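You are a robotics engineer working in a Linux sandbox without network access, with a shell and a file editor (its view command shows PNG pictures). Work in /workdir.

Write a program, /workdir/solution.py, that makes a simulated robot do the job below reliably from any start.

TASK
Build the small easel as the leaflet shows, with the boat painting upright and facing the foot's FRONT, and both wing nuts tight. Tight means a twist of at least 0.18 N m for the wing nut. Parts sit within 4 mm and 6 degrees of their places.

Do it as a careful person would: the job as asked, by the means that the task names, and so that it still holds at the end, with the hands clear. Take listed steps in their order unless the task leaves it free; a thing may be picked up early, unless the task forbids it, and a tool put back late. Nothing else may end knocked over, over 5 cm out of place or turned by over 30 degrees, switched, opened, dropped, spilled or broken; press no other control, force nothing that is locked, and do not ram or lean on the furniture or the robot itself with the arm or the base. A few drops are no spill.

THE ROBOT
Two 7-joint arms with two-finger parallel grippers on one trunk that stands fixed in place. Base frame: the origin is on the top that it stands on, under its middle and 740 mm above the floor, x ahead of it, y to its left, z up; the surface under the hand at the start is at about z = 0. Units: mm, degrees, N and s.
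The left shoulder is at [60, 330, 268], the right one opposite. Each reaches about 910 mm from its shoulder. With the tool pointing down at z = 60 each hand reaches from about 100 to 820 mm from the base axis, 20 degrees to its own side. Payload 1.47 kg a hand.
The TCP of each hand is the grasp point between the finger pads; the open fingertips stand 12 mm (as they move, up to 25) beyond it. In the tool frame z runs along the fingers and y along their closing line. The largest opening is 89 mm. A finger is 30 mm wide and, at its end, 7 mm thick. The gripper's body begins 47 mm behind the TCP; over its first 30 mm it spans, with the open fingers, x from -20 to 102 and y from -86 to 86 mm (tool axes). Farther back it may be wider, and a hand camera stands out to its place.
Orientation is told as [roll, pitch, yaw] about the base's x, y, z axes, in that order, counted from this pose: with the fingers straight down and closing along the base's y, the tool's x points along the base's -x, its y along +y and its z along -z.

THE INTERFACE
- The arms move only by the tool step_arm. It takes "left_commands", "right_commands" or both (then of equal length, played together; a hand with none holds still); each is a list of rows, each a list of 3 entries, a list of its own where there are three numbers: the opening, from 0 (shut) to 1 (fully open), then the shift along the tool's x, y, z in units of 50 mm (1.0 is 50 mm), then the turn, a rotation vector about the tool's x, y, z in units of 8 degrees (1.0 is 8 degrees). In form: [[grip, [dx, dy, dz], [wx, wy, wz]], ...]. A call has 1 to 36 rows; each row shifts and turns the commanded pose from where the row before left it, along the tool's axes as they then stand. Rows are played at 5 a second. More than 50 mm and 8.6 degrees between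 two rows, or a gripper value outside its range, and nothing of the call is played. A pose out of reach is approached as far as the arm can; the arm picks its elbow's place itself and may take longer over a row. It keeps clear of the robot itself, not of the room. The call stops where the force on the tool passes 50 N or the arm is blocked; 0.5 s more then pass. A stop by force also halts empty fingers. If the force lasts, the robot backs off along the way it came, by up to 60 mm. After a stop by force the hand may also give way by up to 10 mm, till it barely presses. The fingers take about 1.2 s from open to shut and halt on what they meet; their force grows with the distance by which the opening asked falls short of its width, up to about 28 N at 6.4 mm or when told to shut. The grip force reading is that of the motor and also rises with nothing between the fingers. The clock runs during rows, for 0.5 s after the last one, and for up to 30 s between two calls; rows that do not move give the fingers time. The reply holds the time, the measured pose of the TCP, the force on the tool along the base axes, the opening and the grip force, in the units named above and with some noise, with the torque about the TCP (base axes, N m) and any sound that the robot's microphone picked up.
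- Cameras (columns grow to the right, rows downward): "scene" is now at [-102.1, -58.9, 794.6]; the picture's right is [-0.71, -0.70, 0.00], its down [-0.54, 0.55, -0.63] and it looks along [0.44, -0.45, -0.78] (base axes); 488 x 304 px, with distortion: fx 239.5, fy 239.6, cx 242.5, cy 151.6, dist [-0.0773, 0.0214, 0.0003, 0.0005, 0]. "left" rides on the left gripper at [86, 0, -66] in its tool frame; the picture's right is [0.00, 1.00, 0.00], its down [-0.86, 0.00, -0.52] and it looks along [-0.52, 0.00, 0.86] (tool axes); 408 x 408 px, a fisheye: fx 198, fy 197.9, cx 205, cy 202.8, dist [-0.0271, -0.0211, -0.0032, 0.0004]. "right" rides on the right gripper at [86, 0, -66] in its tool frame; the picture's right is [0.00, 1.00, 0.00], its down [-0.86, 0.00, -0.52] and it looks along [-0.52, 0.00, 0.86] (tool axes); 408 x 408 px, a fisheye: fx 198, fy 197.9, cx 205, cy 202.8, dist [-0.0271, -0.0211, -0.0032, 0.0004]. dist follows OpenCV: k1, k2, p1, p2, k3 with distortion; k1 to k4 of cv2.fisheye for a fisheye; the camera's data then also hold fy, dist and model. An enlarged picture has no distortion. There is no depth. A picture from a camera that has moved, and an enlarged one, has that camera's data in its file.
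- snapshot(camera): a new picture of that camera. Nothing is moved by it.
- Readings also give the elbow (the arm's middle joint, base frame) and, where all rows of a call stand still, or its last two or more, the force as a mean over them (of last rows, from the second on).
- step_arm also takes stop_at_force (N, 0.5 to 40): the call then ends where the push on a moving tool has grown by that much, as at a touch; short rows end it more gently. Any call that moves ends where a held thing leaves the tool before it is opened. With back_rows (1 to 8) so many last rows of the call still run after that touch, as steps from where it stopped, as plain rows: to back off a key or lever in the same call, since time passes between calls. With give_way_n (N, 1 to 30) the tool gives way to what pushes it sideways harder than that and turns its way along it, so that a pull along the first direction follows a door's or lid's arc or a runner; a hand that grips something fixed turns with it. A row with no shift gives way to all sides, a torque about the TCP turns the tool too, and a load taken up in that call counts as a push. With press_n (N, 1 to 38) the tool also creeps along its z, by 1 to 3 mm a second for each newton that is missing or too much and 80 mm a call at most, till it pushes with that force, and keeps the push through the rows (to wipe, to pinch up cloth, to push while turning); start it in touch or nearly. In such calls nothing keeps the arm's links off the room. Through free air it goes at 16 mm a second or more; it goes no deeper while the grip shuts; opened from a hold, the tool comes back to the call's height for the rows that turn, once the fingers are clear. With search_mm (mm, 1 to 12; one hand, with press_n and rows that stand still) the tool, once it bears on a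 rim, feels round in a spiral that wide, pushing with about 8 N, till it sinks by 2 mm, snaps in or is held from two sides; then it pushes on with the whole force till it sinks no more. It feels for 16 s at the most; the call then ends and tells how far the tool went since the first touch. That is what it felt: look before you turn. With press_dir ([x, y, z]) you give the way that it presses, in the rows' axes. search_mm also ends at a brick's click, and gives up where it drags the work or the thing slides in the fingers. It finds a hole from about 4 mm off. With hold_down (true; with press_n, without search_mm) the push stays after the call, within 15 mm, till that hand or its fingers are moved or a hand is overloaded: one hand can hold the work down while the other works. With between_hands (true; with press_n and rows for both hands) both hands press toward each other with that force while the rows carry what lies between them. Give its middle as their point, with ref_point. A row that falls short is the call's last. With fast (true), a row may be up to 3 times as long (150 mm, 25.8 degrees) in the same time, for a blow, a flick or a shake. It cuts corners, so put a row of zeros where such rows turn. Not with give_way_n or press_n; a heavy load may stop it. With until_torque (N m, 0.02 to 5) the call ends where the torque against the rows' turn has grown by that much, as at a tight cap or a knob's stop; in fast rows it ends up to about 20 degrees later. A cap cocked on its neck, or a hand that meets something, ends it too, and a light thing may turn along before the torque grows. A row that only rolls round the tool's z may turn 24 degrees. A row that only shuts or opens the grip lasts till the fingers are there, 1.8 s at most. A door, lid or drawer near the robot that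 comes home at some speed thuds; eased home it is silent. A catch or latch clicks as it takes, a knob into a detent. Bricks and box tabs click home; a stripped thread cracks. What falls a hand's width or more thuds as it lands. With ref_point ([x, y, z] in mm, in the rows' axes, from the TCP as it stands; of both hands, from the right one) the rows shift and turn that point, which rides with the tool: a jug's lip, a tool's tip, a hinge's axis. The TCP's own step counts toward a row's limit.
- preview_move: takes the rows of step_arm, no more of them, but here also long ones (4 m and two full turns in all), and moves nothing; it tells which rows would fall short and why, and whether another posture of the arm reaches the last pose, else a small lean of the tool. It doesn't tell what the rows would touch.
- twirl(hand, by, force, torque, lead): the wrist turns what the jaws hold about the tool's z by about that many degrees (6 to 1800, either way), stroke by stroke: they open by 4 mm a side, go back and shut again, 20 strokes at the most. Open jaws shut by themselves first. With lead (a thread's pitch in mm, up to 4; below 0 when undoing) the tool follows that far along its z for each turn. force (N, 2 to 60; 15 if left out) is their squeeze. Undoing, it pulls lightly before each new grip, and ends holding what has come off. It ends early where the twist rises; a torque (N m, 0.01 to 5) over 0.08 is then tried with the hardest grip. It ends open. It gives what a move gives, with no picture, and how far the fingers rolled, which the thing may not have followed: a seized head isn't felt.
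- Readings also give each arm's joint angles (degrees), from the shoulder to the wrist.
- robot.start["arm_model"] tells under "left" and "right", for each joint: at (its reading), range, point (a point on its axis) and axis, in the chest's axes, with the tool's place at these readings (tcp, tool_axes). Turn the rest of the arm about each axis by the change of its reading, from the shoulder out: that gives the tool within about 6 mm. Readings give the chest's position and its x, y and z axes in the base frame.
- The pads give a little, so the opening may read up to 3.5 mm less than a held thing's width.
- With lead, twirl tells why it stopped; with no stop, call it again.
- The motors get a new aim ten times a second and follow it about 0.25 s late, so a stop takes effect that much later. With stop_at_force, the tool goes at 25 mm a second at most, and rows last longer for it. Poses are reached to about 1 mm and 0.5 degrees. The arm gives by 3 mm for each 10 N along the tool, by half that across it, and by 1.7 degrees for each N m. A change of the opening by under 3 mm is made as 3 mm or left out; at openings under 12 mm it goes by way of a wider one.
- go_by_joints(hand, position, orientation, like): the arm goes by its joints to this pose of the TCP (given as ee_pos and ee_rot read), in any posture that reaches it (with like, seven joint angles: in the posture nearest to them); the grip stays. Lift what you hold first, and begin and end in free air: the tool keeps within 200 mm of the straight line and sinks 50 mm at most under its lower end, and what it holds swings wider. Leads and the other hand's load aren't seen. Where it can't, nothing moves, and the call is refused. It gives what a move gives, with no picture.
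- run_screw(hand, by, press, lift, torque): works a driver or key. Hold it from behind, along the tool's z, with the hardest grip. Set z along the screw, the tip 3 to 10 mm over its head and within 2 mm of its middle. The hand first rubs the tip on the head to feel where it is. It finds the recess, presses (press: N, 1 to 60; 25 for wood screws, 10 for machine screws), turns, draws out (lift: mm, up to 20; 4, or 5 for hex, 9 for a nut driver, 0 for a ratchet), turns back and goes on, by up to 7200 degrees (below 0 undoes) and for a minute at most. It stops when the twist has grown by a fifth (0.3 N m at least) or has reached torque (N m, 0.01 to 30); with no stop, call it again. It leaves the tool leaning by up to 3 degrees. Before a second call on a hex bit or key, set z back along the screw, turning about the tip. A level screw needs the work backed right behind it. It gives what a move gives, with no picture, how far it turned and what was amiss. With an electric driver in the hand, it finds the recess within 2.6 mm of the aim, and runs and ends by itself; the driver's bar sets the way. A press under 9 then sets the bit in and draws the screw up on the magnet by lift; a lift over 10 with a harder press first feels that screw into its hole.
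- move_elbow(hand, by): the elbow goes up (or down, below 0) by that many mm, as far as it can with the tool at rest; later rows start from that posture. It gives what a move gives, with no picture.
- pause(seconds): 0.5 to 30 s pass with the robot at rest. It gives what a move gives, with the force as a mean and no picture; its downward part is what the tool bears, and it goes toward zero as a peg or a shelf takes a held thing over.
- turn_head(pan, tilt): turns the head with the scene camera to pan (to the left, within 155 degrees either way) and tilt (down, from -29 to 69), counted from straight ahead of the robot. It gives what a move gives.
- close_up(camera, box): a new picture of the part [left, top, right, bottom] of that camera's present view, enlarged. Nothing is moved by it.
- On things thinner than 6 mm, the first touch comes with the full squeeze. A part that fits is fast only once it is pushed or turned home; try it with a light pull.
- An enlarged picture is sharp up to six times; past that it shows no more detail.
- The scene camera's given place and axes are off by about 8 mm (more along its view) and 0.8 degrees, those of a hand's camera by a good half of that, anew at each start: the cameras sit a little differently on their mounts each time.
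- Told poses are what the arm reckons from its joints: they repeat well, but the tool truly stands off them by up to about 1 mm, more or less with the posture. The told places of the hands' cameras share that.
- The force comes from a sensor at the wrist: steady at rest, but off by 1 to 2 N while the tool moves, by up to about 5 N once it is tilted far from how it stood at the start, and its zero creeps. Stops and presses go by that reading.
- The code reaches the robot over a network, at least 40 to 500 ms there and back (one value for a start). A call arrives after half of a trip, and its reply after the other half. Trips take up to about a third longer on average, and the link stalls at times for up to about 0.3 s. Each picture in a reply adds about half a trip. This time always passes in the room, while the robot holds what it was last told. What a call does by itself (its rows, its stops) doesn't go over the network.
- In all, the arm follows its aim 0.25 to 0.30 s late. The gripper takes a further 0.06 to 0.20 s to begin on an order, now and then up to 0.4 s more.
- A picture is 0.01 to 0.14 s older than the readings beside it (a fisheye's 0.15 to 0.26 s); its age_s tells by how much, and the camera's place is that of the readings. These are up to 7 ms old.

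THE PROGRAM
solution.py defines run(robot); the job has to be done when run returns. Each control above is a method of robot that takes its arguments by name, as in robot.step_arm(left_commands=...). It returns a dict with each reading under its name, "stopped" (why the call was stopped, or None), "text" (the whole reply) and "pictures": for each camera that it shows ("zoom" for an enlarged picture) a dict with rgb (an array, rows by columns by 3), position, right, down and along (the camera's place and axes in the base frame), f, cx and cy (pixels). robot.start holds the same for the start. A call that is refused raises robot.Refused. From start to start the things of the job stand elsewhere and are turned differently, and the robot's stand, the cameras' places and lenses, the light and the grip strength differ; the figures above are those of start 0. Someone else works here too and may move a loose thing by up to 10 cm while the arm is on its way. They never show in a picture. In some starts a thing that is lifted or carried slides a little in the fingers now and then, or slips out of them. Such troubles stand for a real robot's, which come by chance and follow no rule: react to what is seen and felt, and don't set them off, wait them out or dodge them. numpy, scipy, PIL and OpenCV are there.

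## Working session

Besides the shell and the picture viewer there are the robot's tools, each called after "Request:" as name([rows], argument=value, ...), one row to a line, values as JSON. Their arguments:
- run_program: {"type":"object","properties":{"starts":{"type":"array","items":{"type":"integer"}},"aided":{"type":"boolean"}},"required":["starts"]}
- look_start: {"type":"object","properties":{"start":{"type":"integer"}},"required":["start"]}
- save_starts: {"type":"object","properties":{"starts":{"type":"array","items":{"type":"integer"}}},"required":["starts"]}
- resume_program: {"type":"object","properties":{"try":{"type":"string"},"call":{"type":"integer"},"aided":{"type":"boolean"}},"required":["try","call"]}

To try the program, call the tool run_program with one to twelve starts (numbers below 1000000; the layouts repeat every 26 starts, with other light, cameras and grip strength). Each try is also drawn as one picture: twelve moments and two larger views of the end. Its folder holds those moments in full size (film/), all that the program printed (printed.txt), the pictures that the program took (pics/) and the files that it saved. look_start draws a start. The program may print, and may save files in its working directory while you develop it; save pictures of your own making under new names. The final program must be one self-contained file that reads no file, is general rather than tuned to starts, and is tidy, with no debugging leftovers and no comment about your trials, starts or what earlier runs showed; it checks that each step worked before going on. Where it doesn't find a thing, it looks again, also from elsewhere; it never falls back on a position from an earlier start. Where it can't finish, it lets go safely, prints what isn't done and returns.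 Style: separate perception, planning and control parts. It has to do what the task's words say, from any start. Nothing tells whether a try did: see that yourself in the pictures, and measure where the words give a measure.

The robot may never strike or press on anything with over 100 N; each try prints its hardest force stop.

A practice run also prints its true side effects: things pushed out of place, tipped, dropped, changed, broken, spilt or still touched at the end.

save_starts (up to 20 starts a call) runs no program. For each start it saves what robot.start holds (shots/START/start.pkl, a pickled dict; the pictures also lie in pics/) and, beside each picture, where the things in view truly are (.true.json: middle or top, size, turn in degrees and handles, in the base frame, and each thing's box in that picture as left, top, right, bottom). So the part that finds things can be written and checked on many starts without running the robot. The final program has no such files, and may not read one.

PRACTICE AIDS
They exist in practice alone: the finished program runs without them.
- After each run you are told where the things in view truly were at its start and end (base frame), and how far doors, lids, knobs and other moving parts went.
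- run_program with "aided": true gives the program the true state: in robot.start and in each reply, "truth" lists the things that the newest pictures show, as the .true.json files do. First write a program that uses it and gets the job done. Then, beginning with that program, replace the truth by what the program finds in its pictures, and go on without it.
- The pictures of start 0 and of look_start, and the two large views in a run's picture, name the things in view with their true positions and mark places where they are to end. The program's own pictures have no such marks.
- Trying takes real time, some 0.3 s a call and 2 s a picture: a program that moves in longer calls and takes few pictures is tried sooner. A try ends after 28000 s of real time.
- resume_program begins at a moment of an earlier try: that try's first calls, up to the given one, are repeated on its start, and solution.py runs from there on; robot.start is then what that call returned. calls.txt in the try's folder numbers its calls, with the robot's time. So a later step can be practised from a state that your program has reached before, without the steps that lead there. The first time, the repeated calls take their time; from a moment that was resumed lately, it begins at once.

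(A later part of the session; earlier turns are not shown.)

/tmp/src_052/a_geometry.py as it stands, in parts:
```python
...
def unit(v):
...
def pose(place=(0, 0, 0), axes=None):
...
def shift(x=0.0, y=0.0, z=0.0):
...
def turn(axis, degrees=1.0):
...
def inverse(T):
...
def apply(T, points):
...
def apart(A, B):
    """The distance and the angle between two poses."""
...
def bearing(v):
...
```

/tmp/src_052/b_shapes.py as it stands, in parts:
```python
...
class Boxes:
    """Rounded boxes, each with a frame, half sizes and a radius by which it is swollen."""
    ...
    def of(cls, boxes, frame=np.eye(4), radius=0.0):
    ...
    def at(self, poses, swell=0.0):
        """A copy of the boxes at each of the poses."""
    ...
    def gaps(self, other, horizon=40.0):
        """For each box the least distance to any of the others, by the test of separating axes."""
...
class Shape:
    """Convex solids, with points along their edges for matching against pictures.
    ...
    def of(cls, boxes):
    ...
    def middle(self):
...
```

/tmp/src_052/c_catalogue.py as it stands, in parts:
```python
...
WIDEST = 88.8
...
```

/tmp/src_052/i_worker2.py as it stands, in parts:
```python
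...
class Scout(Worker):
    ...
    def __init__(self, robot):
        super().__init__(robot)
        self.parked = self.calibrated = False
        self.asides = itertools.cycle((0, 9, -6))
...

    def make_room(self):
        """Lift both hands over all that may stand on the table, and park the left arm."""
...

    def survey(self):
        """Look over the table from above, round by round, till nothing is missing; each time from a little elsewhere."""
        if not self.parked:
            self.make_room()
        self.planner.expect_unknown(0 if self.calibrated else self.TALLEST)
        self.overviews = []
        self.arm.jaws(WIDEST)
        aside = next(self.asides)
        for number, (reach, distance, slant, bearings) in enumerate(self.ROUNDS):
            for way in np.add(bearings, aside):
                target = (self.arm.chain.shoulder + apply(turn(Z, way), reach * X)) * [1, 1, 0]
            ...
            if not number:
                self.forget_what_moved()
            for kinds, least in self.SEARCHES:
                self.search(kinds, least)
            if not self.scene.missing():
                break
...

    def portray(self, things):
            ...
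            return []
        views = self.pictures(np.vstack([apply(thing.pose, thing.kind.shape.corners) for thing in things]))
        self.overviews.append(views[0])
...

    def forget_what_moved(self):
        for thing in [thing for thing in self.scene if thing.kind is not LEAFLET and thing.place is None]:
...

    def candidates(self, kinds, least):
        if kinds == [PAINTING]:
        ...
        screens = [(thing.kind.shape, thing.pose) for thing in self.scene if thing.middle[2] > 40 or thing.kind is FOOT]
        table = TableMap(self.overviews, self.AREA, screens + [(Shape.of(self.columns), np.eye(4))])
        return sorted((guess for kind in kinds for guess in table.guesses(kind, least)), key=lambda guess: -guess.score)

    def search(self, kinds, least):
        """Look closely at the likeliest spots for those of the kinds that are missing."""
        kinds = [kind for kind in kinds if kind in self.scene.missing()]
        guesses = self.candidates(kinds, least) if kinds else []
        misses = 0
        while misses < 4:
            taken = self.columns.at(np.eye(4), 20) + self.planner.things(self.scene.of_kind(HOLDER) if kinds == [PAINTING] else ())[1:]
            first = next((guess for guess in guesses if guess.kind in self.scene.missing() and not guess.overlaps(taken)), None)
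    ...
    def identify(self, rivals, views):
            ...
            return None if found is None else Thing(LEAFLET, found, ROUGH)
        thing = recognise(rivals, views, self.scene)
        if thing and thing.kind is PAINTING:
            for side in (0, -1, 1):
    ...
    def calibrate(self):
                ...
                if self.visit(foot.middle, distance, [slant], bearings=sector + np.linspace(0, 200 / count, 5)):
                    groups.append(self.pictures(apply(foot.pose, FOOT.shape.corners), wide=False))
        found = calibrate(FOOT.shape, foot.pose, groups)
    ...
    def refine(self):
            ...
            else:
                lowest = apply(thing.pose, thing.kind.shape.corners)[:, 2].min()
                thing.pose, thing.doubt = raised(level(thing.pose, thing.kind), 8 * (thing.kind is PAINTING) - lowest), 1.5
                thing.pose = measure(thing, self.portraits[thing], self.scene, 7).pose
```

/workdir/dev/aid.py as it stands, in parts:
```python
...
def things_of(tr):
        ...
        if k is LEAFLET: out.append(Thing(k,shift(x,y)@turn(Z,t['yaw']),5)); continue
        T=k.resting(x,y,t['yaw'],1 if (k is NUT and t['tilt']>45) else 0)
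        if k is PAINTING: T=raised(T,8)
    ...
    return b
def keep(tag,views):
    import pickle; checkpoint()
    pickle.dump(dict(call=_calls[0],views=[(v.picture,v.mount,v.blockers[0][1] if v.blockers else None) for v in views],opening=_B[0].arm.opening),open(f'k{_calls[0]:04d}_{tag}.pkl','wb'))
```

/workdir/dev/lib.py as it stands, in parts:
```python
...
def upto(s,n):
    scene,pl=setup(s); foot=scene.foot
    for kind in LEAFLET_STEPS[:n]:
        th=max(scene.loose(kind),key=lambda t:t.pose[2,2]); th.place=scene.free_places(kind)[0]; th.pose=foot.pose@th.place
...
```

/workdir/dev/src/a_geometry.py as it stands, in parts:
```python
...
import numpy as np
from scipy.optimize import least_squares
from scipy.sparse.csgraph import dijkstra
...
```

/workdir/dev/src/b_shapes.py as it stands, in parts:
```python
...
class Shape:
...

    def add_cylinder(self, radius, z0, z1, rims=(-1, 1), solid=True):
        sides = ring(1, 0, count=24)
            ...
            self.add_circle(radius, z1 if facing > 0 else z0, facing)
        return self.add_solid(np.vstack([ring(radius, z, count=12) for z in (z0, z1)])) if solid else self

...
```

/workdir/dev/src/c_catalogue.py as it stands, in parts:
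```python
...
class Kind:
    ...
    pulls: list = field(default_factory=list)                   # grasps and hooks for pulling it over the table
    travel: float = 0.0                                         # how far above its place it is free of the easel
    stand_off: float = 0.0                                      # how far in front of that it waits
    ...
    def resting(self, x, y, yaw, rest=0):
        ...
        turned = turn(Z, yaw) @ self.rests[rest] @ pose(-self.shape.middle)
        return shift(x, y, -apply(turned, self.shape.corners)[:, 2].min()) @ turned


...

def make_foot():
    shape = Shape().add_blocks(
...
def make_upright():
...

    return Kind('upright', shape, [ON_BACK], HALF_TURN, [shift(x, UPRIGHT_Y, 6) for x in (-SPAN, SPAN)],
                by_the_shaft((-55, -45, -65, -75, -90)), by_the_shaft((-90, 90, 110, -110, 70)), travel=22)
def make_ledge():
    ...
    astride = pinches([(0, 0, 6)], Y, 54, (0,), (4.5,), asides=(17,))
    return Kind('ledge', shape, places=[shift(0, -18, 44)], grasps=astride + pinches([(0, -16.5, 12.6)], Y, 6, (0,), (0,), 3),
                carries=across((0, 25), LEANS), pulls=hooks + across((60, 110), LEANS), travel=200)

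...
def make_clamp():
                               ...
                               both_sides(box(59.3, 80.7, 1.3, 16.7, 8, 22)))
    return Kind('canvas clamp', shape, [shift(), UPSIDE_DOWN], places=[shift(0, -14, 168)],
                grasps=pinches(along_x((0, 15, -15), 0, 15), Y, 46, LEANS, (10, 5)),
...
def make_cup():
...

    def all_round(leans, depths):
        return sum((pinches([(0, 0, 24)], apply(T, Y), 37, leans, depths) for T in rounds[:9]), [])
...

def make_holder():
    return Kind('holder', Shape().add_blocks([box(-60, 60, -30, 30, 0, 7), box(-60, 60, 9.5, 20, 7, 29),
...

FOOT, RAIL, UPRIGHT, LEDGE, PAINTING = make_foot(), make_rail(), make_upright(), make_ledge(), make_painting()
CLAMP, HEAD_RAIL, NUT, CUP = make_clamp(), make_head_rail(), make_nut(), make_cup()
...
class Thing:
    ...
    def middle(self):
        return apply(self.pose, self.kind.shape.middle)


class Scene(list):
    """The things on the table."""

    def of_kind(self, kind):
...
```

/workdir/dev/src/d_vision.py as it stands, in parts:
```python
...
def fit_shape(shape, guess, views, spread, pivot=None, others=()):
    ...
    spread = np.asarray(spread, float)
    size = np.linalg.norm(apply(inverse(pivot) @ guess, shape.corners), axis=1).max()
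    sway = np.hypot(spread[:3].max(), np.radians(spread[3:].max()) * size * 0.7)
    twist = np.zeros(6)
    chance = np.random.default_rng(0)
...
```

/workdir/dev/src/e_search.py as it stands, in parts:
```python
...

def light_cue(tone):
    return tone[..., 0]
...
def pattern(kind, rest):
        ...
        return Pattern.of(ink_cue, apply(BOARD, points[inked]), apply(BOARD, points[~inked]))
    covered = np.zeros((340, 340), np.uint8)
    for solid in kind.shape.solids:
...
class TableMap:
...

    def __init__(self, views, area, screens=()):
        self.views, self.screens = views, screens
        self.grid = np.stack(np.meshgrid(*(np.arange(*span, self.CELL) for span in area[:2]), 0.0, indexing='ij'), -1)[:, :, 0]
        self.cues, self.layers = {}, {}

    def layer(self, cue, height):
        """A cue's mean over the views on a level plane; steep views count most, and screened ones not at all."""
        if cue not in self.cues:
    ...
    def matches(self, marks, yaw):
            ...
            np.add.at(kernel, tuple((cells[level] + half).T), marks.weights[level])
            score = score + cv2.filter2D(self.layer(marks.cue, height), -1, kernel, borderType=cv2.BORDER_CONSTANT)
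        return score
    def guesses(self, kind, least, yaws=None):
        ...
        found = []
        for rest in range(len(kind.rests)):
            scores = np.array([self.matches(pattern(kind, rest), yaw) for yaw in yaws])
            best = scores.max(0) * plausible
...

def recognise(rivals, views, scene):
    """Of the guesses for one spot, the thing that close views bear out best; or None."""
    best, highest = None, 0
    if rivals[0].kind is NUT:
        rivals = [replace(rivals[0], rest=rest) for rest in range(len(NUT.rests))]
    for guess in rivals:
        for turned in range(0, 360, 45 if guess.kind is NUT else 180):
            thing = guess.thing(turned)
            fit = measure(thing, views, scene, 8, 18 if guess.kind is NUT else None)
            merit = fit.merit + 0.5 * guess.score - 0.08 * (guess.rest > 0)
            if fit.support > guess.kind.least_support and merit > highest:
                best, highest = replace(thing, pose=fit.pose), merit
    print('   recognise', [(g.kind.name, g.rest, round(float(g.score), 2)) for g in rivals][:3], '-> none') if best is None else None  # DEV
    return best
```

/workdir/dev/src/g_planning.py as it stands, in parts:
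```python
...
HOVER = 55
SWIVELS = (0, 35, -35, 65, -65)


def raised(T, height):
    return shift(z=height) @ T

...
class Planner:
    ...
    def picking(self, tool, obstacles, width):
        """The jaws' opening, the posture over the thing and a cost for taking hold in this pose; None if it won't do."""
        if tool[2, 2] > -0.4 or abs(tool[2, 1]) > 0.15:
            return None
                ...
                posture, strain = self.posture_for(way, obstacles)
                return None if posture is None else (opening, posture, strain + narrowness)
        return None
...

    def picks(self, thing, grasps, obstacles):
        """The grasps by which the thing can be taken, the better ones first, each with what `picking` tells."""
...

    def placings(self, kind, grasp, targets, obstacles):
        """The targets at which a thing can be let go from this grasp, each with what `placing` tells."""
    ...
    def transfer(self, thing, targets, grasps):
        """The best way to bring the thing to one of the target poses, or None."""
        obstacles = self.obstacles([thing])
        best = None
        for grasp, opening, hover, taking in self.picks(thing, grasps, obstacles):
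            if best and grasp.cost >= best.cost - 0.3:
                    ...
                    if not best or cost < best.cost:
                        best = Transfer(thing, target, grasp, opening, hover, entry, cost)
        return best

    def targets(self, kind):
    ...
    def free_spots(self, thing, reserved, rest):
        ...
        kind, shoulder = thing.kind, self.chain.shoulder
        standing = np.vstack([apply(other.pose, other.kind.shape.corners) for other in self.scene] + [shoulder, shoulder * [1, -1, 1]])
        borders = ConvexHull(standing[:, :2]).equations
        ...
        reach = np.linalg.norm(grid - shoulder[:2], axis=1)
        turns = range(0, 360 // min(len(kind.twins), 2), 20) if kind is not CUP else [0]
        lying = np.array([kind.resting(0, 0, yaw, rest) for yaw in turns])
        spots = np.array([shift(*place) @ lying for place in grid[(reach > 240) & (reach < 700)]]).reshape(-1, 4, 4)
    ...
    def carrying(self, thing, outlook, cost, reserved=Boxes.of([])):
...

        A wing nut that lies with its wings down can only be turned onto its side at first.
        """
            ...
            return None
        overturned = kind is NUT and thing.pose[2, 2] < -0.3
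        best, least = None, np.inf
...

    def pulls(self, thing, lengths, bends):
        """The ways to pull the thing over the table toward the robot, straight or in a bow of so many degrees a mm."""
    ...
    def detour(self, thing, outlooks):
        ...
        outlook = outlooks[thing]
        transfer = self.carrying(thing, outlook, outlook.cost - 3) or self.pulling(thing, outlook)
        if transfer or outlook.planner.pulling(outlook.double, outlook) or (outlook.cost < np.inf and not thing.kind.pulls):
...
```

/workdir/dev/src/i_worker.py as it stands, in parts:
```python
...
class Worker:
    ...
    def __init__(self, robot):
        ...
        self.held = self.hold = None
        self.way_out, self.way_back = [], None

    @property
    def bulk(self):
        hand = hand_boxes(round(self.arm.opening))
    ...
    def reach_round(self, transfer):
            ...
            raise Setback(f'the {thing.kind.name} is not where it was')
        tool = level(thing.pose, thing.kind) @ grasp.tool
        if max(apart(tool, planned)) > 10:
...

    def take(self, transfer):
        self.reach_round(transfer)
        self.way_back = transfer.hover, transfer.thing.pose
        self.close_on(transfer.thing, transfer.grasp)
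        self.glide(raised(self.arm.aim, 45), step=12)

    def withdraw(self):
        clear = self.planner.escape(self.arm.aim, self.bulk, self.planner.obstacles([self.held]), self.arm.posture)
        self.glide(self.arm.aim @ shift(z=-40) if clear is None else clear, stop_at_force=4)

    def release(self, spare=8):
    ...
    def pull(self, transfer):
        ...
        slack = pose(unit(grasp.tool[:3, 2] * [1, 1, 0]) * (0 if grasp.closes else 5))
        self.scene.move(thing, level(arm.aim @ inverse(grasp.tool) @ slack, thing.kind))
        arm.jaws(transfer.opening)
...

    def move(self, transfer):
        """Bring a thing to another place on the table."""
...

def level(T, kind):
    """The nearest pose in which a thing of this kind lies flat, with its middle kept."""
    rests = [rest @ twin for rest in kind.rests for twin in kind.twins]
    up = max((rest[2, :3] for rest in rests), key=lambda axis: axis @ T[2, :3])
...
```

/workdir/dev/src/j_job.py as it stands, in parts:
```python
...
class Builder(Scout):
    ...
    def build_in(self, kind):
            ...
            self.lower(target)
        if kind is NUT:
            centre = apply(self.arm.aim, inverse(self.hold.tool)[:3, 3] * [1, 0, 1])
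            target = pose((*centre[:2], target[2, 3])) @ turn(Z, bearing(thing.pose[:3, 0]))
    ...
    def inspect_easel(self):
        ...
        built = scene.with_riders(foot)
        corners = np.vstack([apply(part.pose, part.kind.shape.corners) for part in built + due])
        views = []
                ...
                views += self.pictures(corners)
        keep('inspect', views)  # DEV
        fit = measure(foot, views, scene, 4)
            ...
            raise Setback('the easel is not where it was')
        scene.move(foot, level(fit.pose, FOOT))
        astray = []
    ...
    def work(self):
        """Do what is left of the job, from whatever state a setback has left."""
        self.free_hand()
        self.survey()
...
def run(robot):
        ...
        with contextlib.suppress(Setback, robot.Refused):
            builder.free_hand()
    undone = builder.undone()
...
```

Request:
resume_program(try="053_start0", call=32, aided=true)

```text
start 0: the program ran to its end; ended at 70 s after 22 calls; force stops 0; side effects: none; picture: runs/054_start0/film.png
truly, at the start (base frame, mm): easel foot middle [441.0, -492.0, 22.0], turned 25.0 degrees; notched back rail middle [219.0, -142.0, 13.0], turned -179.0 degrees; easel upright middle [452.0, -644.0, 7.0], turned 94.0 degrees; dipper cup middle [225.0, -65.0, 16.0], turned 47.0 degrees; easel upright middle [368.0, -701.0, 7.0], turned 92.0 degrees; dipper cup middle [219.0, -243.0, 16.0], turned 154.0 degrees; easel ledge middle [424.0, -778.0, 11.0], turned -3.0 degrees; small boat painting middle [331.0, -249.0, 68.0], turned 95.0 degrees; canvas clamp middle [512.0, -327.0, 11.0], turned -177.0 degrees; head rail middle [493.0, -247.0, 6.0], turned 176.0 degrees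; wing nut middle [590.0, -140.0, 9.0], turned 97.0 degrees; wing nut middle [497.0, -73.0, 11.0], turned 175.0 degrees; canvas holder middle [331.0, -249.0, 15.0], turned 95.0 degrees; leaflet middle [78.0, -636.0, 133.0], turned 84.0 degrees
truly, at the end (base frame, mm): easel foot middle [441.0, -492.0, 22.0], turned 25.0 degrees; notched back rail middle [219.0, -142.0, 13.0], turned -179.0 degrees; easel upright middle [452.0, -644.0, 7.0], turned 94.0 degrees; dipper cup middle [225.0, -65.0, 16.0], turned 47.0 degrees; easel upright middle [368.0, -701.0, 7.0], turned 92.0 degrees; dipper cup middle [219.0, -243.0, 16.0], turned 154.0 degrees; easel ledge middle [424.0, -778.0, 11.0], turned -3.0 degrees; small boat painting middle [458.0, 90.0, 8.0], turned 93.0 degrees; canvas clamp middle [512.0, -327.0, 11.0], turned -177.0 degrees; head rail middle [493.0, -247.0, 6.0], turned 176.0 degrees; wing nut middle [590.0, -140.0, 9.0], turned 97.0 degrees; wing nut middle [497.0, -73.0, 11.0], turned 175.0 degrees; canvas holder middle [331.0, -249.0, 15.0], turned 95.0 degrees
```

```bash
cd /workdir/runs/054_start0; cat log.txt | cut -c1-400
```

```text
[[[  44.67   11.96    0.    129.23    0.01   38.81   -1.33]
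  [  44.65   37.18    0.     89.82 -180.    -53.    178.66]]] [[ True  True]]
[([432.0, 60.0, 8.0], 91.0, 90)]
0.0 [-0.4 -0.4  0.6] 23.0 [([458.0, 90.0, 8.0], 93.0, 90)]
0.0 [0.  0.1 0. ] [([458.0, 90.0, 8.0], 93.0, 90)]
0.0 [ 0.1  0.  -0.2] [([458.0, 90.0, 8.0], 93.0, 90)]
0.0 [ 0.1  0.  -0.1] [([458.0, 90.0, 8.0], 93.0, 90)]
0.0 [-0.2  0.2 -0.1] [([458.0, 90.0, 8.0], 93.0, 90)]
```

```bash
cd /workdir/dev; cat > t.py <<'E'
from lib import *
import re
for d in sorted(_g.glob('/workdir/runs/04[3-6]*')+_g.glob('/workdir/runs/052*')):
    L=open(d+'/log.txt').read(); run=d.split('/')[-1]
    for m in re.finditer(r'^\[(\d+)\] SETBACK (.*left the tool|the [a-z ]* is not between the fingers).*',L,re.M):
        c=int(m.group(1)); cl=[int(x) for x in re.findall(r'^\[(\d+)\] closed',L,re.M) if int(x)<=c][-1]
        if c-cl<1: continue
        sc,pl,dd=ck(run,cl); th=sc[dd['held']]
        sc2,_,d2=ck(run,c)
        later=[int(x) for x in re.findall(r'^\[(\d+)\] (?:plan|move|SETBACK)',L,re.M) if int(x)>c]
        sc3=ck(run,later[0])[0] if later else []
        now=min([t for t in sc3 if t.kind is th.kind and t.place is None],key=lambda t:np.linalg.norm(t.middle-th.middle),default=None)
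        calls=open(d+'/calls.txt').read().splitlines()
        print(run,c,th.kind.name,'calls after closing',c-cl,'from',th.middle.round(),'tool',re.findall(r'\[[^\]]*\]',m.group(0))[-1],'->',None if now is None else (now.middle.round(),now.pose[2,:3].round(2)))
E
python t.py
```

```text
Traceback (most recent call last):
  File "/workdir/dev/t.py", line 3, in <module>
    for d in sorted(_g.glob('/workdir/runs/04[3-6]*')+_g.glob('/workdir/runs/052*')):
                    ^^
NameError: name '_g' is not defined
```

```bash
cd /workdir/dev; sed -i 's/_g.glob/glob.glob/g; s/^import re/import re,glob/' t.py; python t.py
```

```text
043_start41 166 back rail calls after closing 1 from [402. -37.  12.] tool [-33.8, 291.2, 548.0] -> (array([402., -37.,  57.]), array([-0.,  0.,  1.]))
044_start40 564 wing nut calls after closing 26 from [410. 121.  10.] tool [ 638.6 -241.1  267.8] -> None
044_start41 556 wing nut calls after closing 2 from [349.  31.   8.] tool [ 479.8 -145.8  201.9] -> (array([ 489., -213.,    8.]), array([ 0.,  1., -0.]))
044_start41 670 wing nut calls after closing 27 from [ 492. -192.   10.] tool [ 623.6 -257.1  269.9] -> None
045_start134 629 wing nut calls after closing 2 from [ 624. -221.  244.] tool [ 624.3 -220.8  314.3] -> None
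046_start136 352 upright calls after closing 101 from [ 753. -434.    7.] tool [ 749.8 -436.    61.6] -> (array([ 759., -431.,    7.]), array([ 0., -1.,  0.]))
046_start136 945 dipper cup calls after closing 1 from [205. -43.  16.] tool [207.3 -29.6  91.9] -> (array([204., -43.,  16.]), array([0., 0., 1.]))
052_start142 462 painting calls after closing 1 from [ 333. -175.   68.] tool [ 334.3 -177.   175.6] -> (array([ 339., -178.,   68.]), array([0., 0., 1.]))
052_start143 153 back rail calls after closing 3 from [217. -47.  13.] tool [316.9 -36.9 120.6] -> (array([276., -38.,  13.]), array([0., 0., 1.]))
052_start143 309 ledge calls after closing 2 from [ 745. -535.   10.] tool [ 722.4 -430.6  201.9] -> (array([ 746., -461.,   10.]), array([0., 0., 1.]))
052_start143 529 wing nut calls after closing 2 from [369.  58.  10.] tool [446.3 -18.1 183.8] -> (array([322.,  80.,  10.]), array([0., 0., 1.]))
052_start144 162 back rail calls after closing 2 from [389.  -9.  13.] tool [ 496.8 -116.9  120.2] -> (array([407., -33.,  13.]), array([0., 0., 1.]))
052_start156 419 head rail calls after closing 2 from [ 492. -247.    6.] tool [ 513.8 -306.3  162.1] -> (array([ 509., -276.,    6.]), array([-0., -0.,  1.]))
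```

```bash
cd /workdir/dev; cat > t.py <<'E'
from lib import *
ch=Chain(start(0),'left'); print(ch.limits.T, ch.forward(PARKED)[0][0])
for p in ((380,170,180),(420,120,180),(450,100,180),(350,100,180)):
  for b in (-90,-75,-60,-45,-30):
    z=apply(turn(Z,b),X); T=pose(p,np.c_[Z,np.cross(z,Z),z])
    q,ok=ch.postures(T); print(p,b,q[0,0].round(),ok[0,0],q[0,1].round(),ok[0,1])
E
python t.py
```

```text
[[-175. -116. -175.   -3. -175.  -95. -175.]
 [ 175.  118.  175.  181.  175.  178.  175.]] [[  1.    -0.     0.   318.91]
 [ -0.    -1.    -0.   450.69]
 [  0.     0.    -1.   464.92]
 [  0.     0.     0.     1.  ]]
(380, 170, 180) -90 [ -16.   12.    0.  147.   75.   96. -160.] True [ -15.   44.    0.  133. -105.  -91.    3.] True
(380, 170, 180) -75 [ -17.    4.    0.  159.   88.   91. -163.] True [-17.  41.   0. 148. -92. -90.  -9.] True
(380, 170, 180) -60 [ -14.   -6.    0.  171.  106.   86. -166.] True [-13.  41.   0. 161. -74. -96. -20.] True
(380, 170, 180) -45 [  -2.  -16.    0. -179.  132.   80. -169.] True [   3.   44.    0.  168.  -47. -113.  -23.] True
(380, 170, 180) -30 [  21.  -23.    0. -175.  170.   72. -177.] True [  23.   48.    0.  169.   -9. -126.   -5.] True
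(420, 120, 180) -90 [  -6.   16.    0.  142.   84.   92. -157.] True [ -6.  46.   0. 126. -96. -91.   8.] True
(420, 120, 180) -75 [  -5.    8.    0.  154.  100.   87. -162.] True [ -5.  42.   0. 141. -80. -91.  -3.] True
(420, 120, 180) -60 [   1.   -0.    0.  164.  120.   82. -166.] True [  1.  41.   0. 153. -60. -97. -12.] True
(420, 120, 180) -45 [  14.   -7.    0.  171.  148.   77. -172.] True [  15.   42.    0.  160.  -32. -108.  -11.] True
(420, 120, 180) -30 [  31.   -9.    0.  174. -179.   75.  180.] True [  30.   42.    0.  161.    1. -114.    0.] True
(450, 100, 180) -90 [  -3.   19.    0.  136.   88.   91. -155.] True [ -2.  49.   0. 118. -92. -91.  13.] True
(450, 100, 180) -75 [  -0.   11.    0.  148.  104.   85. -160.] True [ -2.  44.   0. 135. -77. -90.   2.] True
(450, 100, 180) -60 [   6.    4.    0.  158.  125.   80. -166.] True [  5.  41.   0. 147. -56. -95.  -7.] True
(450, 100, 180) -45 [  17.   -1.    0.  165.  151.   76. -172.] True [  17.   41.    0.  154.  -29. -103.   -7.] True
(450, 100, 180) -30 [  31.   -3.    0.  167. -179.   74.  180.] True [  31.   41.    0.  156.    1. -107.    0.] True
(350, 100, 180) -90 [  -4.    7.    0.  155.   87.   91. -162.] True [ -3.  42.   0. 143. -93. -90.  -4.] True
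(350, 100, 180) -75 [  -1.   -2.    0.  167.  104.   86. -165.] True [ -1.  40.   0. 156. -76. -94. -16.] True
(350, 100, 180) -60 [   9.  -12.    0.  177.  128.   81. -168.] True [  12.   43.    0.  165.  -52. -108.  -21.] True
(350, 100, 180) -45 [  28.  -19.    0. -178.  163.   74. -175.] True [  31.   46.    0.  167.  -17. -122.   -9.] True
(350, 100, 180) -30 [  51.  -18.    0. -178. -158.   75.  174.] True [  48.   46.    0.  167.   21. -121.   11.] True
```

```bash
cd /workdir/dev; cat > /tmp/e1.py <<'E'
import sys; sys.path.insert(0,'/workdir/dev')
from ed import *
S='src/i_worker2.py'
# ---- shapes
sub(B,"def add_cylinder(self, radius, z0, z1, rims=(-1, 1), solid=True):","def add_cylinder(self, radius, z0, z1, rims=(-1, 1)):")
sub(B,"for z in (z0, z1)])) if solid else self","for z in (z0, z1)]))")
# ---- catalogue
sub(C,"""    travel: float = 0.0 ""","""    rolled: list = field(default_factory=list)                  # grasps across a long part that lies the wrong way up
    ends: list = field(default_factory=list)                    # grasps on its ends, for the hand that rolls it over
    travel: float = 0.0 """)
sub(C,'''        return shift(x, y, -apply(turned, self.shape.corners)[:, 2].min()) @ turned
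''','''        return shift(x, y, -self.lowest(turned)) @ turned

    def lowest(self, T):
        return apply(T, self.shape.corners)[:, 2].min()

    def level(self, T):
        """The pose in which it lies flat, if this one is all but that; else this one."""
        up = max(((rest @ twin)[2, :3] for rest in self.rests for twin in self.twins), key=lambda axis: axis @ T[2, :3])
        middle, axis = pose(apply(T, self.shape.middle)), np.cross(T[:3, :3] @ up, Z)
        flat = middle @ turn(unit(axis), np.degrees(np.arcsin(min(np.linalg.norm(axis), 1)))) @ inverse(middle) @ T
        return flat if np.abs(apply(flat - T, self.shape.corners)).max() < 3 else T
''')
sub(C,'''def make_foot():''','''def rollable(kind):
    """Give a long part, which lies along x in all its rests, the grasps for rolling it over."""
    for rest in range(1, len(kind.rests)):
        lying = kind.resting(0, 0, 0, rest)
        width = np.ptp(apply(lying, kind.shape.corners)[:, 1])
        across = pinches(along_x((0, 25, -25), 0, 0), Y, width, LEANS, (-2.5, -7, -11))
        kind.rolled += [replace(grasp, tool=twin @ inverse(lying) @ grasp.tool) for grasp in across for twin in kind.twins]
    size = np.ptp(kind.shape.corners, axis=0)
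    for inward in np.outer((1, -1), np.eye(3)[size.argmax()]):
        tips = pose(kind.shape.middle - inward * (size.max() / 2 - 40), np.c_[np.cross(Y, inward), Y, inward])
        kind.ends.append(Grasp(tips @ shift(z=-fingertip_depth(size[1])), size[1], 0))
    return kind


def make_foot():''')
sub(C,"return Kind('upright', shape, [ON_BACK], HALF_TURN, [shift(x, UPRIGHT_Y, 6) for x in (-SPAN, SPAN)],",
      "rests = [turn(Y, 90) @ turn(Z, -90), turn(Y, 90)]\n    return Kind('upright', shape, rests, HALF_TURN, [shift(x, UPRIGHT_Y, 6) for x in (-SPAN, SPAN)],")
sub(C,"return Kind('ledge', shape, places=[shift(0, -18, 44)], grasps=astride + pinches([(0, -16.5, 12.6)], Y, 6, (0,), (0,), 3),\n                carries=",
      "return Kind('ledge', shape, [shift(), UPSIDE_DOWN, ON_FACE, ON_BACK], places=[shift(0, -18, 44)],\n                grasps=astride + pinches([(0, -16.5, 12.6)], Y, 6, (0,), (0,), 3),\n                carries=")
sub(C,"[shift(), UPSIDE_DOWN], places=[shift(0, -14, 168)]","[shift(), UPSIDE_DOWN, ON_FACE, ON_BACK], places=[shift(0, -14, 168)]")
cut(C,"    def all_round(leans, depths):","def make_holder","""    def all_round(z, leans, depths):
        return sum((pinches([(0, 0, z)], apply(T, Y), 37, leans, depths) for T in rounds[:9]), [])

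    return Kind('dipper cup', shape, [shift(), ON_FACE, UPSIDE_DOWN], rounds, [shift(x, -21, 42) for x in (-113, 113)],
                all_round(24, (-30, -40, -20, 30, 40, 55), (2, -2)),
                all_round(24, (0,), (10,)) + all_round(17.5, (135, -135), (2,)), travel=14)


""")
cut(C,"FOOT, RAIL, UPRIGHT, LEDGE, PAINTING =","LEAFLET_STEPS","""RAIL, UPRIGHT, LEDGE, CLAMP, HEAD_RAIL = map(rollable, (make_rail(), make_upright(), make_ledge(), make_clamp(), make_head_rail()))
FOOT, PAINTING, NUT, CUP, HOLDER, LEAFLET = make_foot(), make_painting(), make_nut(), make_cup(), make_holder(), make_leaflet()
""")
sub(C,'''        return apply(self.pose, self.kind.shape.middle)
''','''        return apply(self.pose, self.kind.shape.middle)

    @property
    def corners(self):
        return apply(self.pose, self.kind.shape.corners)
''')
# ---- vision
sub(D,'''    size = np.linalg.norm(apply(inverse(pivot) @ guess, shape.corners), axis=1).max()
    sway = np.hypot(spread[:3].max(), np.radians(spread[3:].max()) * size * 0.7)
''','''    levers = np.linalg.norm(np.cross(apply(inverse(pivot) @ guess, shape.corners)[:, None], np.eye(3)), axis=2).max(0)
    sway = np.hypot(spread[:3].max(), 0.7 * np.max(np.radians(spread[3:]) * levers))
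''')
sub(A,"from scipy.optimize import least_squares","from scipy.optimize import least_squares, linprog")
sub(E,'''def light_cue(tone):''','''def footprint(solids, size):
    """The cells of a map that the solids, given in cells, cover as seen from above."""
    covered = np.zeros(size, np.uint8)
    for solid in solids:
        cv2.fillConvexPoly(covered, cv2.convexHull(np.int32(solid[:, 1::-1].round())), 1)
    return covered


def light_cue(tone):''')
cut(E,"    covered = np.zeros((340, 340), np.uint8)","    away =","""    covered = footprint([apply(kind.resting(170, 170, 0, rest), solid) for solid in kind.shape.solids], (340, 340))
""")
sub(E,"def __init__(self, views, area, screens=()):","def __init__(self, views, area, screens=(), known=()):")
sub(E,"""        self.cues, self.layers = {}, {}
""","""        self.cues, self.layers = {}, {}
        solids = [(apply(thing.pose, solid) - self.grid[0, 0]) / self.CELL for thing in known for solid in thing.kind.shape.solids]
        self.unknown = 1 - cv2.dilate(footprint(solids, self.grid.shape[:2]), disc(2))
""")
sub(E,"cv2.filter2D(self.layer(marks.cue, height), -1,","cv2.filter2D(self.layer(marks.cue, height) * self.unknown, -1,")
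sub(E,"for rest in range(len(kind.rests)):\n            scores","for rest in range(len(kind.rests) if kind is NUT else 1):\n            scores")
sub(E,'''    if kind is NUT:
        guesses = [shift(z=-THREAD / 2)''','''    if kind is PAINTING:
        guesses = [seat @ shift(x=x) for x in (0, -8, 8, -16, 16)]
    if kind is NUT:
        guesses = [shift(z=-THREAD / 2)''')
cut(E,"def recognise(rivals","","""def recognise(rivals, views, scene):
    \"\"\"Of the guesses for one spot, the thing that close views from above bear out best; or None.\"\"\"
    best, highest = None, 0
    if rivals[0].kind is NUT:
        rivals = [replace(rivals[0], rest=rest) for rest in range(len(NUT.rests))]
    for guess in rivals:
        for turned in range(0, 360, 45 if guess.kind is NUT else 180):
            thing = guess.thing(turned)
            fit = measure(thing, views, scene, 8, 18 if guess.kind is NUT else None)
            merit = fit.merit + 0.5 * guess.score - 0.08 * (guess.rest > 0)
            if fit.support > guess.kind.least_support and merit > highest:
                best, highest = replace(thing, pose=fit.pose), merit
    print('   recognise', [(g.kind.name, g.rest, round(float(g.score), 2)) for g in rivals][:3], '-> none') if best is None else None  # DEV
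    return best


def draped(thing, scene):
    \"\"\"The pose in which a thing would come to lie if it sank straight down onto the table and the low things there.\"\"\"
    offsets = apply(thing.pose, thing.kind.shape.edges[::3, :3]) - thing.middle
    columns = (offsets + thing.middle) * [1, 1, 0] + np.arange(1, 60, 2)[:, None, None] * Z
    covered = np.zeros(columns.size // 3, bool)
    for other in scene:
        if other.middle[2] < 60 and np.linalg.norm(other.middle - thing.middle) < 280:
            back = inverse(other.pose)
            covered |= other.kind.shape.hides(apply(back, columns.reshape(-1, 3)), apply(back, thing.middle + 1e5 * Z))
    heights = 2 * covered.reshape(len(columns), -1).sum(0) - offsets[:, 2]
    z, a, b = linprog([1, 0, 0], -np.c_[np.ones(len(offsets)), offsets[:, :2]], -heights, bounds=[(0, None), (-1, 1), (-1, 1)]).x
    return shift(*thing.middle[:2], z) @ turn(np.degrees(np.arctan([b, -a, 0]))) @ pose(-thing.middle) @ thing.pose


def fallen_poses(guess, scene):
    \"\"\"The poses to try for a thing that may have fallen: in each rest and turn, flat on the table and on what lies there.\"\"\"
    kind = guess.kind
    for rest in range(len(kind.rests)):
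        for turned in range(0, 360 // kind.likeness(rest), 45 if kind in (NUT, CUP) else 180):
            thing = replace(guess, rest=rest).thing(turned)
            yield thing.pose
            on_others = draped(thing, scene)
            if not guess.height and np.abs(apply(on_others - thing.pose, kind.shape.corners)).max() > 4:
                yield on_others


def recognise_fallen(rivals, views, scene):
    \"\"\"The same for a thing that may lie any way up or askew, from views of several sides.\"\"\"
    best, highest = None, 0
    for kind, guess in {guess.kind: guess for guess in reversed(rivals)}.items():
        spread = [5, 5, 2, 6, 6, 18] if kind in (NUT, CUP) else [8, 5, 3, 8, 2, 3]
        for T in fallen_poses(guess, scene):
            pivot = pose(apply(T, kind.shape.middle)) @ turn(Z, guess.yaw)
            fit = fit_shape(kind.shape, T, views, spread, pivot, scene.around())
            found = kind.level(fit.pose)
            lowest = kind.lowest(found)
            merit = fit.merit + 0.03 * (abs(found[2, :3] @ kind.rests[0][2, :3] - 1) < 1e-6)
            print('      ', kind.name, T[2, :3].round(2), 'sup %.2f merit %.3f low %.1f' % (fit.support, fit.merit, lowest), apply(found, kind.shape.middle).round(), found[2, :3].round(2)) if fit.support > 0.6 else None  # DEV
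            if fit.support > kind.least_support and merit > highest and -3 < lowest < max(3, 2 * kind.lowest(T) + 3):
                best, highest = Thing(kind, shift(z=-lowest * (lowest < 3)) @ found, 1.5), merit
    return best
""")
sub(C,'''    def lowest(self, T):''','''    def likeness(self, rest):
        """In how many turns about the vertical it is the same, in this rest."""
        up = self.rests[rest][2, :3]
        return sum(np.allclose(up @ twin[:3, :3], up) for twin in self.twins)

    def lowest(self, T):''')
# ---- planning
sub(G,"SWIVELS = (0, 35, -35, 65, -65)\n","""SWIVELS = (0, 35, -35, 65, -65)
LIFT = 45
# The poses in which the left hand holds a long part by its end, to roll it over.
CLUTCHES = [pose((420, 140, 180), np.c_[Z, -X, -Y]) @ turn(Z, roll) for roll in range(0, 360, 90)]
""")
sub(G,"if tool[2, 2] > -0.4 or abs(tool[2, 1]) > 0.15:","if tool[2, 2] > -0.4:")
sub(G,"(opening, posture, strain + narrowness)","(opening, posture, strain + narrowness + 12 * abs(tool[2, 1]))")
cut(G,"    def picks(self, thing, grasps, obstacles):","    def placings","""    def headroom(self, thing):
        \"\"\"How far the thing can be lifted straight up.\"\"\"
        rises = np.arange(0, LIFT + 10, 5)
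        room = thing.kind.shape.boxes.at([raised(thing.pose, rise) for rise in rises]).gaps(self.things([thing])[1:])
        room = room.reshape(len(rises), -1).min(1)
        blocked = room < min(room[0], 0) - 1
        return rises[blocked.argmax()] - 10 if blocked.any() else LIFT

    def picks(self, thing, grasps, obstacles):
        \"\"\"The grasps by which the thing can be taken, the better ones first, each with what `picking` tells.\"\"\"
        for grasp in sorted(grasps, key=lambda grasp: grasp.cost):
            tool = thing.pose @ grasp.tool
            pick = self._once(self.picking, tool, obstacles, grasp.width)
            if pick:
                yield grasp, pick[0], pick[1], pick[2] + self.wariness(tool)

""")
sub(G,"""        obstacles = self.obstacles([thing])
        best = None
        for grasp, opening, hover, taking in self.picks(thing, grasps, obstacles):""","""        obstacles, headroom = self.obstacles([thing]), self.headroom(thing)
        best = None
        for grasp, opening, hover, taking in self.picks(thing, grasps, obstacles) if headroom > 0 else ():""")
sub(G,"""                        best = Transfer(thing, target, grasp, opening, hover, entry, cost)
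        return best
""","""                        best = Transfer(thing, target, grasp, opening, hover, entry, cost)
        return best and replace(best, cost=best.cost + self.AWKWARD * (headroom < LIFT))
""")
sub(G,"turns = range(0, 360 // min(len(kind.twins), 2), 20) if kind is not CUP else [0]\n        lying = np.array([kind.resting(0, 0, yaw, rest) for yaw in turns])",
      "lying = np.array([kind.resting(0, 0, yaw, rest) for yaw in range(0, 360 // kind.likeness(rest), 20)])")
sub(G,"[apply(other.pose, other.kind.shape.corners) for other in self.scene]","[other.corners for other in self.scene]")
sub(G,"A wing nut that lies with its wings down can only be turned onto its side at first.","A cup or a wing nut that lies upside down can only be turned onto its side at first.")
sub(G,"overturned = kind is NUT and thing.pose[2, 2] < -0.3","overturned = kind in (NUT, CUP) and thing.pose[2, 2] < -0.4")
sub(G,'''    def pulls(self, thing, lengths, bends):''','''    def laying_down(self, thing, grasp):
        """The posture over a free spot for the thing in hand, and its pose there; or None."""
        spots = [spot @ twin for spot in self.free_spots(thing, Boxes.of([]), 0) for twin in thing.kind.twins]
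        ways = itertools.islice(self.placings(thing.kind, grasp, spots, self.obstacles([thing])), 10)
        return next(((entry, target) for target, entry, _ in sorted(ways, key=lambda way: way[2])), None)

    def beside_left_hand(self):
        """A planner that keeps clear of the left hand in all its rolls."""
        planner = Planner(self.chain, self.trunk, self.scene)
        planner.fog, planner.shunned = hand_boxes(70).at(CLUTCHES), self.shunned
        return planner

    def handing_over(self, thing):
        """How to bring a long part that lies the wrong way up to where the left hand can take its end; or None."""
        poses = [clutch @ inverse(end.tool) for clutch in CLUTCHES for end in thing.kind.ends]
        targets = [T for T in poses if T[2, :3] @ thing.pose[2, :3] > 0.7]
        return self.beside_left_hand().transfer(thing, targets, thing.kind.rolled) if targets else None

    def taking_back(self, thing, tool):
        """The grasp on a part in the left hand that is nearest to this pose of the tool, and the opening for it."""
        planner = self.beside_left_hand()
        picks = planner.picks(thing, thing.kind.grasps + thing.kind.carries, planner.obstacles([thing]))
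        return min(picks, key=lambda pick: pick[0].cost + apart(tool, thing.pose @ pick[0].tool)[1] / 12)[:2]

    def pulls(self, thing, lengths, bends):''')
sub(G,"transfer = self.carrying(thing, outlook, outlook.cost - 3) or self.pulling(thing, outlook)",
      "transfer = self.handing_over(thing) or self.carrying(thing, outlook, outlook.cost - 3) or self.pulling(thing, outlook)")
# ---- worker
cut(I,"\n\ndef level(T, kind):","","")
sub(I,"tool = level(thing.pose, thing.kind) @ grasp.tool","tool = thing.kind.level(thing.pose) @ grasp.tool")
sub(I,"level(arm.aim @ inverse(grasp.tool) @ slack, thing.kind)","thing.kind.level(arm.aim @ inverse(grasp.tool) @ slack)")
sub(J,"level(fit.pose, FOOT)","FOOT.level(fit.pose)")
cut(I,"    def take(self, transfer):","    def withdraw","""    def take(self, transfer):
        thing = transfer.thing
        self.reach_round(transfer)
        headroom = self.planner.headroom(thing)
        if headroom == LIFT and (thing.kind is PAINTING or thing.kind.lowest(thing.pose) < 2):
            self.way_back = transfer.hover, thing.pose
        self.close_on(thing, transfer.grasp)
        self.glide(raised(self.arm.aim, headroom), step=12)

""")
cut(I,"    def move(self, transfer):","","""    def roll_over(self, target):
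        \"\"\"Give the held part to the left hand in this pose, which rolls it the right way up, and take it back.\"\"\"
        arm, left, thing = self.arm, self.idle, self.held
        end = min(thing.kind.ends, key=lambda end: apart(target @ end.tool, CLUTCHES[0])[0])
        arm.hold_at(target @ self.hold.tool)
        self.parked = False
        left.swing(left.chain.postures(target @ end.tool @ shift(z=-80))[0][0, 0])
        left.jaws(end.width + 22)
        if left.glide(target @ end.tool, stop_at_force=6):
            raise Setback(f'the left hand met the {thing.kind.name}')
        left.jaws(0)
        if abs(left.opening - end.width) > 4:
            raise Setback(f'the left hand has no hold of the {thing.kind.name}')
        arm.jaws(arm.opening + 22)
        self.held = self.hold = self.way_back = None
        self.scene.remove(thing)
        self.glide(raised(arm.aim, 80), stop_at_force=6)
        clutch = max(CLUTCHES, key=lambda clutch: (clutch @ inverse(end.tool))[2, :3] @ thing.kind.rests[0][2, :3])
        left.swing(left.chain.postures(clutch)[0][0, 0])
        thing.pose = clutch @ inverse(end.tool)
        grasp, opening = self.planner.taking_back(thing, arm.aim)
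        arm.jaws(opening)
        self.glide(raised(thing.pose @ grasp.tool, HOVER))
        self.glide(thing.pose @ grasp.tool, stop_at_force=6)
        self.scene.append(thing)
        self.close_on(thing, grasp)
        self.park()
        self.lay_down()

    def park(self):
        \"\"\"Bring the left arm out of the way; what it alone holds is first lowered to the table.\"\"\"
        left = self.idle
        if not left.grip and left.opening > 8 and not self.holding:
            left.glide(raised(left.aim, -left.aim[2, 3]), stop_at_force=4)
        left.jaws(WIDEST)
        if left.glide(left.tool @ shift(z=-70), stop_at_force=15):
            raise Setback('the left hand met something as it drew back')
        left.swing(PARKED)
        self.parked = True

    def move(self, transfer):
        \"\"\"Bring a thing to another place on the table.\"\"\"
        note('move', transfer.thing.kind.name, transfer.entry is None, transfer.cost, transfer.hover.round())  # DEV
        if transfer.entry is None:
            self.pull(transfer)
            return
        self.take(transfer)
        self.travel(transfer.entry)
        self.measure_hold()
        if transfer.thing.kind.lowest(transfer.target) > HOVER:
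            self.roll_over(transfer.target)
        else:
            self.put_down(transfer.target)

    def lay_down(self):
        \"\"\"Lay the held thing back where it was taken, or else on a free spot.\"\"\"
        way, self.way_back = self.way_back or self.planner.laying_down(self.held, self.hold), None
        if way:
            self.travel(way[0])
            self.put_down(way[1])

    def free_hands(self):
        \"\"\"Park the left arm. Lay down what the right hand still holds, or else just open it and draw it back.\"\"\"
        self.arm.rest()
        self.arm.aim = self.arm.tool
        if not self.parked:
            self.park()
        way_out, self.way_out = self.way_out, []
        for tool in way_out if self.holding else ():
            self.glide(tool, stop_at_force=15)
        if self.holding:
            with contextlib.suppress(Setback):
                self.lay_down()
        if self.holding:
            self.arm.glide(raised(self.arm.aim, -self.arm.aim[2, 3]), stop_at_force=4)
        if self.held:
            self.scene.remove(self.held)
        self.release()
""")
sub(I,"        self.way_out, self.way_back = [], None\n\n    @property","        self.way_out, self.way_back = [], None\n        self.parked = False\n\n    @property")
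sub(J,"self.free_hand()","self.free_hands()"); sub(J,"builder.free_hand()","builder.free_hands()")
# ---- scout
sub(S,"self.parked = self.calibrated = False","self.calibrated = False")
cut(S,"    def make_room(self):","    def survey","")
sub(S,"""        if not self.parked:
            self.make_room()
""","""        if not self.overviews and self.arm.glide(raised(self.arm.tool, 40), stop_at_force=15):
            raise Setback('the hand met something on its way up')
""")
sub(S,"""                self.forget_what_moved()
            for kinds, least in self.SEARCHES:
                self.search(kinds, least)""","""                self.forget_what_moved()
                known = list(self.scene) if self.calibrated else []
            for kinds, least in self.SEARCHES:
                self.search(kinds, least, known)""")
sub(S,"np.vstack([apply(thing.pose, thing.kind.shape.corners) for thing in things])","np.vstack([thing.corners for thing in things])")
sub(S,'''    def forget_what_moved(self):''','''    def look_round(self, corners, distance, sides, wide=True):
        """Slanting pictures of the room between the corners, from each of the sides that the arm can get to."""
        views = []
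        for side in sides:
            if self.visit((corners.min(0) + corners.max(0)) / 2, distance, (50, 35), bearings=side + np.array([0, -20, 20])):
                views += self.pictures(corners, wide=wide)
        return views

    def forget_what_moved(self):''')
sub(S,"def candidates(self, kinds, least):","def candidates(self, kinds, least, known):")
sub(S,"screens + [(Shape.of(self.columns), np.eye(4))])","screens + [(Shape.of(self.columns), np.eye(4))], known)")
sub(S,'''    def search(self, kinds, least):
        """Look closely at the likeliest spots for those of the kinds that are missing."""''','''    def search(self, kinds, least, known):
        """Look closely at the likeliest spots for the missing ones of the kinds, which may have fallen onto the known things."""''')
sub(S,"self.candidates(kinds, least) if kinds","self.candidates(kinds, least, known) if kinds")
sub(S,"            taken = self.columns.at(np.eye(4), 20) + self.planner.things(self.scene.of_kind(HOLDER) if kinds == [PAINTING] else ())[1:]",
"            beneath = known + self.scene.of_kind(HOLDER) * (kinds == [PAINTING])\n            taken = self.columns.at(np.eye(4), 20) + self.planner.things(beneath)[1:]")
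sub(S,"""        thing = recognise(rivals, views, self.scene)
""","""        if self.calibrated:
            corners = rivals[0].thing().corners
            sides = self.look_round(np.vstack([corners - 20, corners + 20]), 300, rivals[0].yaw + np.array([70, 190, 290]), wide=False)
            keep('fallen', views + sides, [(KINDS.index(g.kind), g.rest, g.x, g.y, g.yaw, g.score, g.height) for g in rivals])  # DEV
            thing = recognise_fallen(rivals, views[1:] + sides, self.scene)
            note('fallen', rivals[0].kind.name, rivals[0].score, len(sides), thing and (thing.middle.round(), thing.pose[2, :3].round(2)))  # DEV
        else:
            thing = recognise(rivals, views, self.scene)
""")
sub(S,"""                lowest = apply(thing.pose, thing.kind.shape.corners)[:, 2].min()
                thing.pose, thing.doubt = raised(level(thing.pose, thing.kind), 8 * (thing.kind is PAINTING) - lowest), 1.5
""","""                rise = 8 * (thing.kind is PAINTING) - thing.kind.lowest(thing.pose)
                thing.pose, thing.doubt = raised(thing.kind.level(thing.pose), rise), 1.5
""")
sub(S,"self.pictures(apply(foot.pose, FOOT.shape.corners), wide=False)","self.pictures(foot.corners, wide=False)")
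cut(J,"        corners = np.vstack([apply(part.pose","        keep('inspect'","""        self.arm.jaws(WIDEST)
        sides = bearing(foot.pose[:3, 1]) + np.array([45, 135, 225, 315])
        views = self.look_round(np.vstack([part.corners for part in built + due]), 380, sides)
""")
sub('aid.py',"T=k.resting(x,y,t['yaw'],","T=k.resting(x,y,t['yaw']+90*(k is UPRIGHT),")
sub('aid.py',"def keep(tag,views):","def keep(tag,views,more=None):")
sub('aid.py',"pickle.dump(dict(call=_calls[0],views=","pickle.dump(dict(more=more,truth=_B[0].arm.readings.get('truth'),call=_calls[0],views=")
E
python /tmp/e1.py && cat > t.py <<'E'
from lib import *
print(UPRIGHT.rests[0][:3,:3].round(), (turn(Z,-90)@ON_BACK)[:3,:3].round())
for k in KINDS: print(k.name,[k.likeness(r) for r in range(len(k.rests))],len(k.rolled))
scene,pl=setup(0)
for kind in WOODEN[1:]:
    th=scene.of_kind(kind)[0]; keep0=th.pose
    for rest in range(len(kind.rests)):
        th.pose=kind.resting(400,30,20,rest); th.pose=draped(th,Scene(t for t in scene if t is not th)); t0=time.time()
        tr=pl.handing_over(th)
        print(kind.name,rest,th.pose[2].round(2),tr and (tr.grasp.cost,round(tr.cost,1),tr.entry.round(),pl.passable(tr)),round(time.time()-t0,1))
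    th.pose=keep0
E
python t.py
```

```text
[[ 0.  0.  1.]
 [-1.  0.  0.]
 [-0. -1.  0.]] [[ 0.  0.  1.]
 [-1.  0.  0.]
 [ 0. -1.  0.]]
foot [1] 0
back rail [2, 1, 2] 360
upright [1, 1] 180
ledge [1, 1, 1, 1] 270
painting [1, 1, 1] 0
canvas clamp [1, 1, 1, 1] 270
head rail [2, 1] 180
wing nut [2, 1, 1, 1, 1] 0
dipper cup [18, 1, 18] 0
holder [2] 0
leaflet [1] 0
ledge 0 [0. 0. 1. 0.] None 0.0
ledge 1 [-0.   -0.21 -0.98 17.43] (2.0, np.float64(4.6), array([ 44.,   6.,   0., 105.,   0.,  69., -46.]), True) 0.2
ledge 2 [ 0.  1.  0. 27.] (0.0, np.float64(0.2), array([ 44.,   6.,   0., 108.,   0.,  66., -46.]), True) 0.2
ledge 3 [ 0. -1.  0. 27.] (0.0, np.float64(0.2), array([ 44.,   6.,   0., 108.,   0.,  66., -46.]), True) 0.2
canvas clamp 0 [ 0.  0.  1. -0.] None 0.0
canvas clamp 1 [ 0.  0. -1. 22.] (0.0, np.float64(1.3), array([ 47.,  11.,   0., 100.,   0.,  69., 137.]), True) 0.1
canvas clamp 2 [ 0.  1.  0. 23.] (0.0, np.float64(1.3), array([ 47.,  12.,   0., 101.,   0.,  68., 137.]), True) 0.1
canvas clamp 3 [ 0. -1.  0. 23.] (0.0, np.float64(1.3), array([ 47.,  12.,   0., 101.,   0.,  68., 137.]), True) 0.1
upright 0 [-0. -1.  0.  7.] None 0.0
upright 1 [-1.   -0.   -0.02 14.88] (1.0, np.float64(1.2), array([ 46.,   8.,   0., 104.,   0.,  69., -44.]), True) 0.2
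head rail 0 [0. 0. 1. 0.] None 0.0
head rail 1 [ 0.  1.  0. 12.] (0.0, np.float64(1.3), array([ 48.,  11.,   0.,  99.,   0.,  69., 138.]), True) 0.3
back rail 0 [0. 0. 1. 0.] None 0.0
back rail 1 [0. 1. 0. 8.] (0.0, np.float64(1.4), array([ 48.,  12.,   0.,  98.,   0.,  70., 138.]), True) 0.3
back rail 2 [ 0.  0. -1. 26.] (1.0, np.float64(1.2), array([ 46.,   9.,   0., 103.,   0.,  68., -44.]), True) 0.3
```

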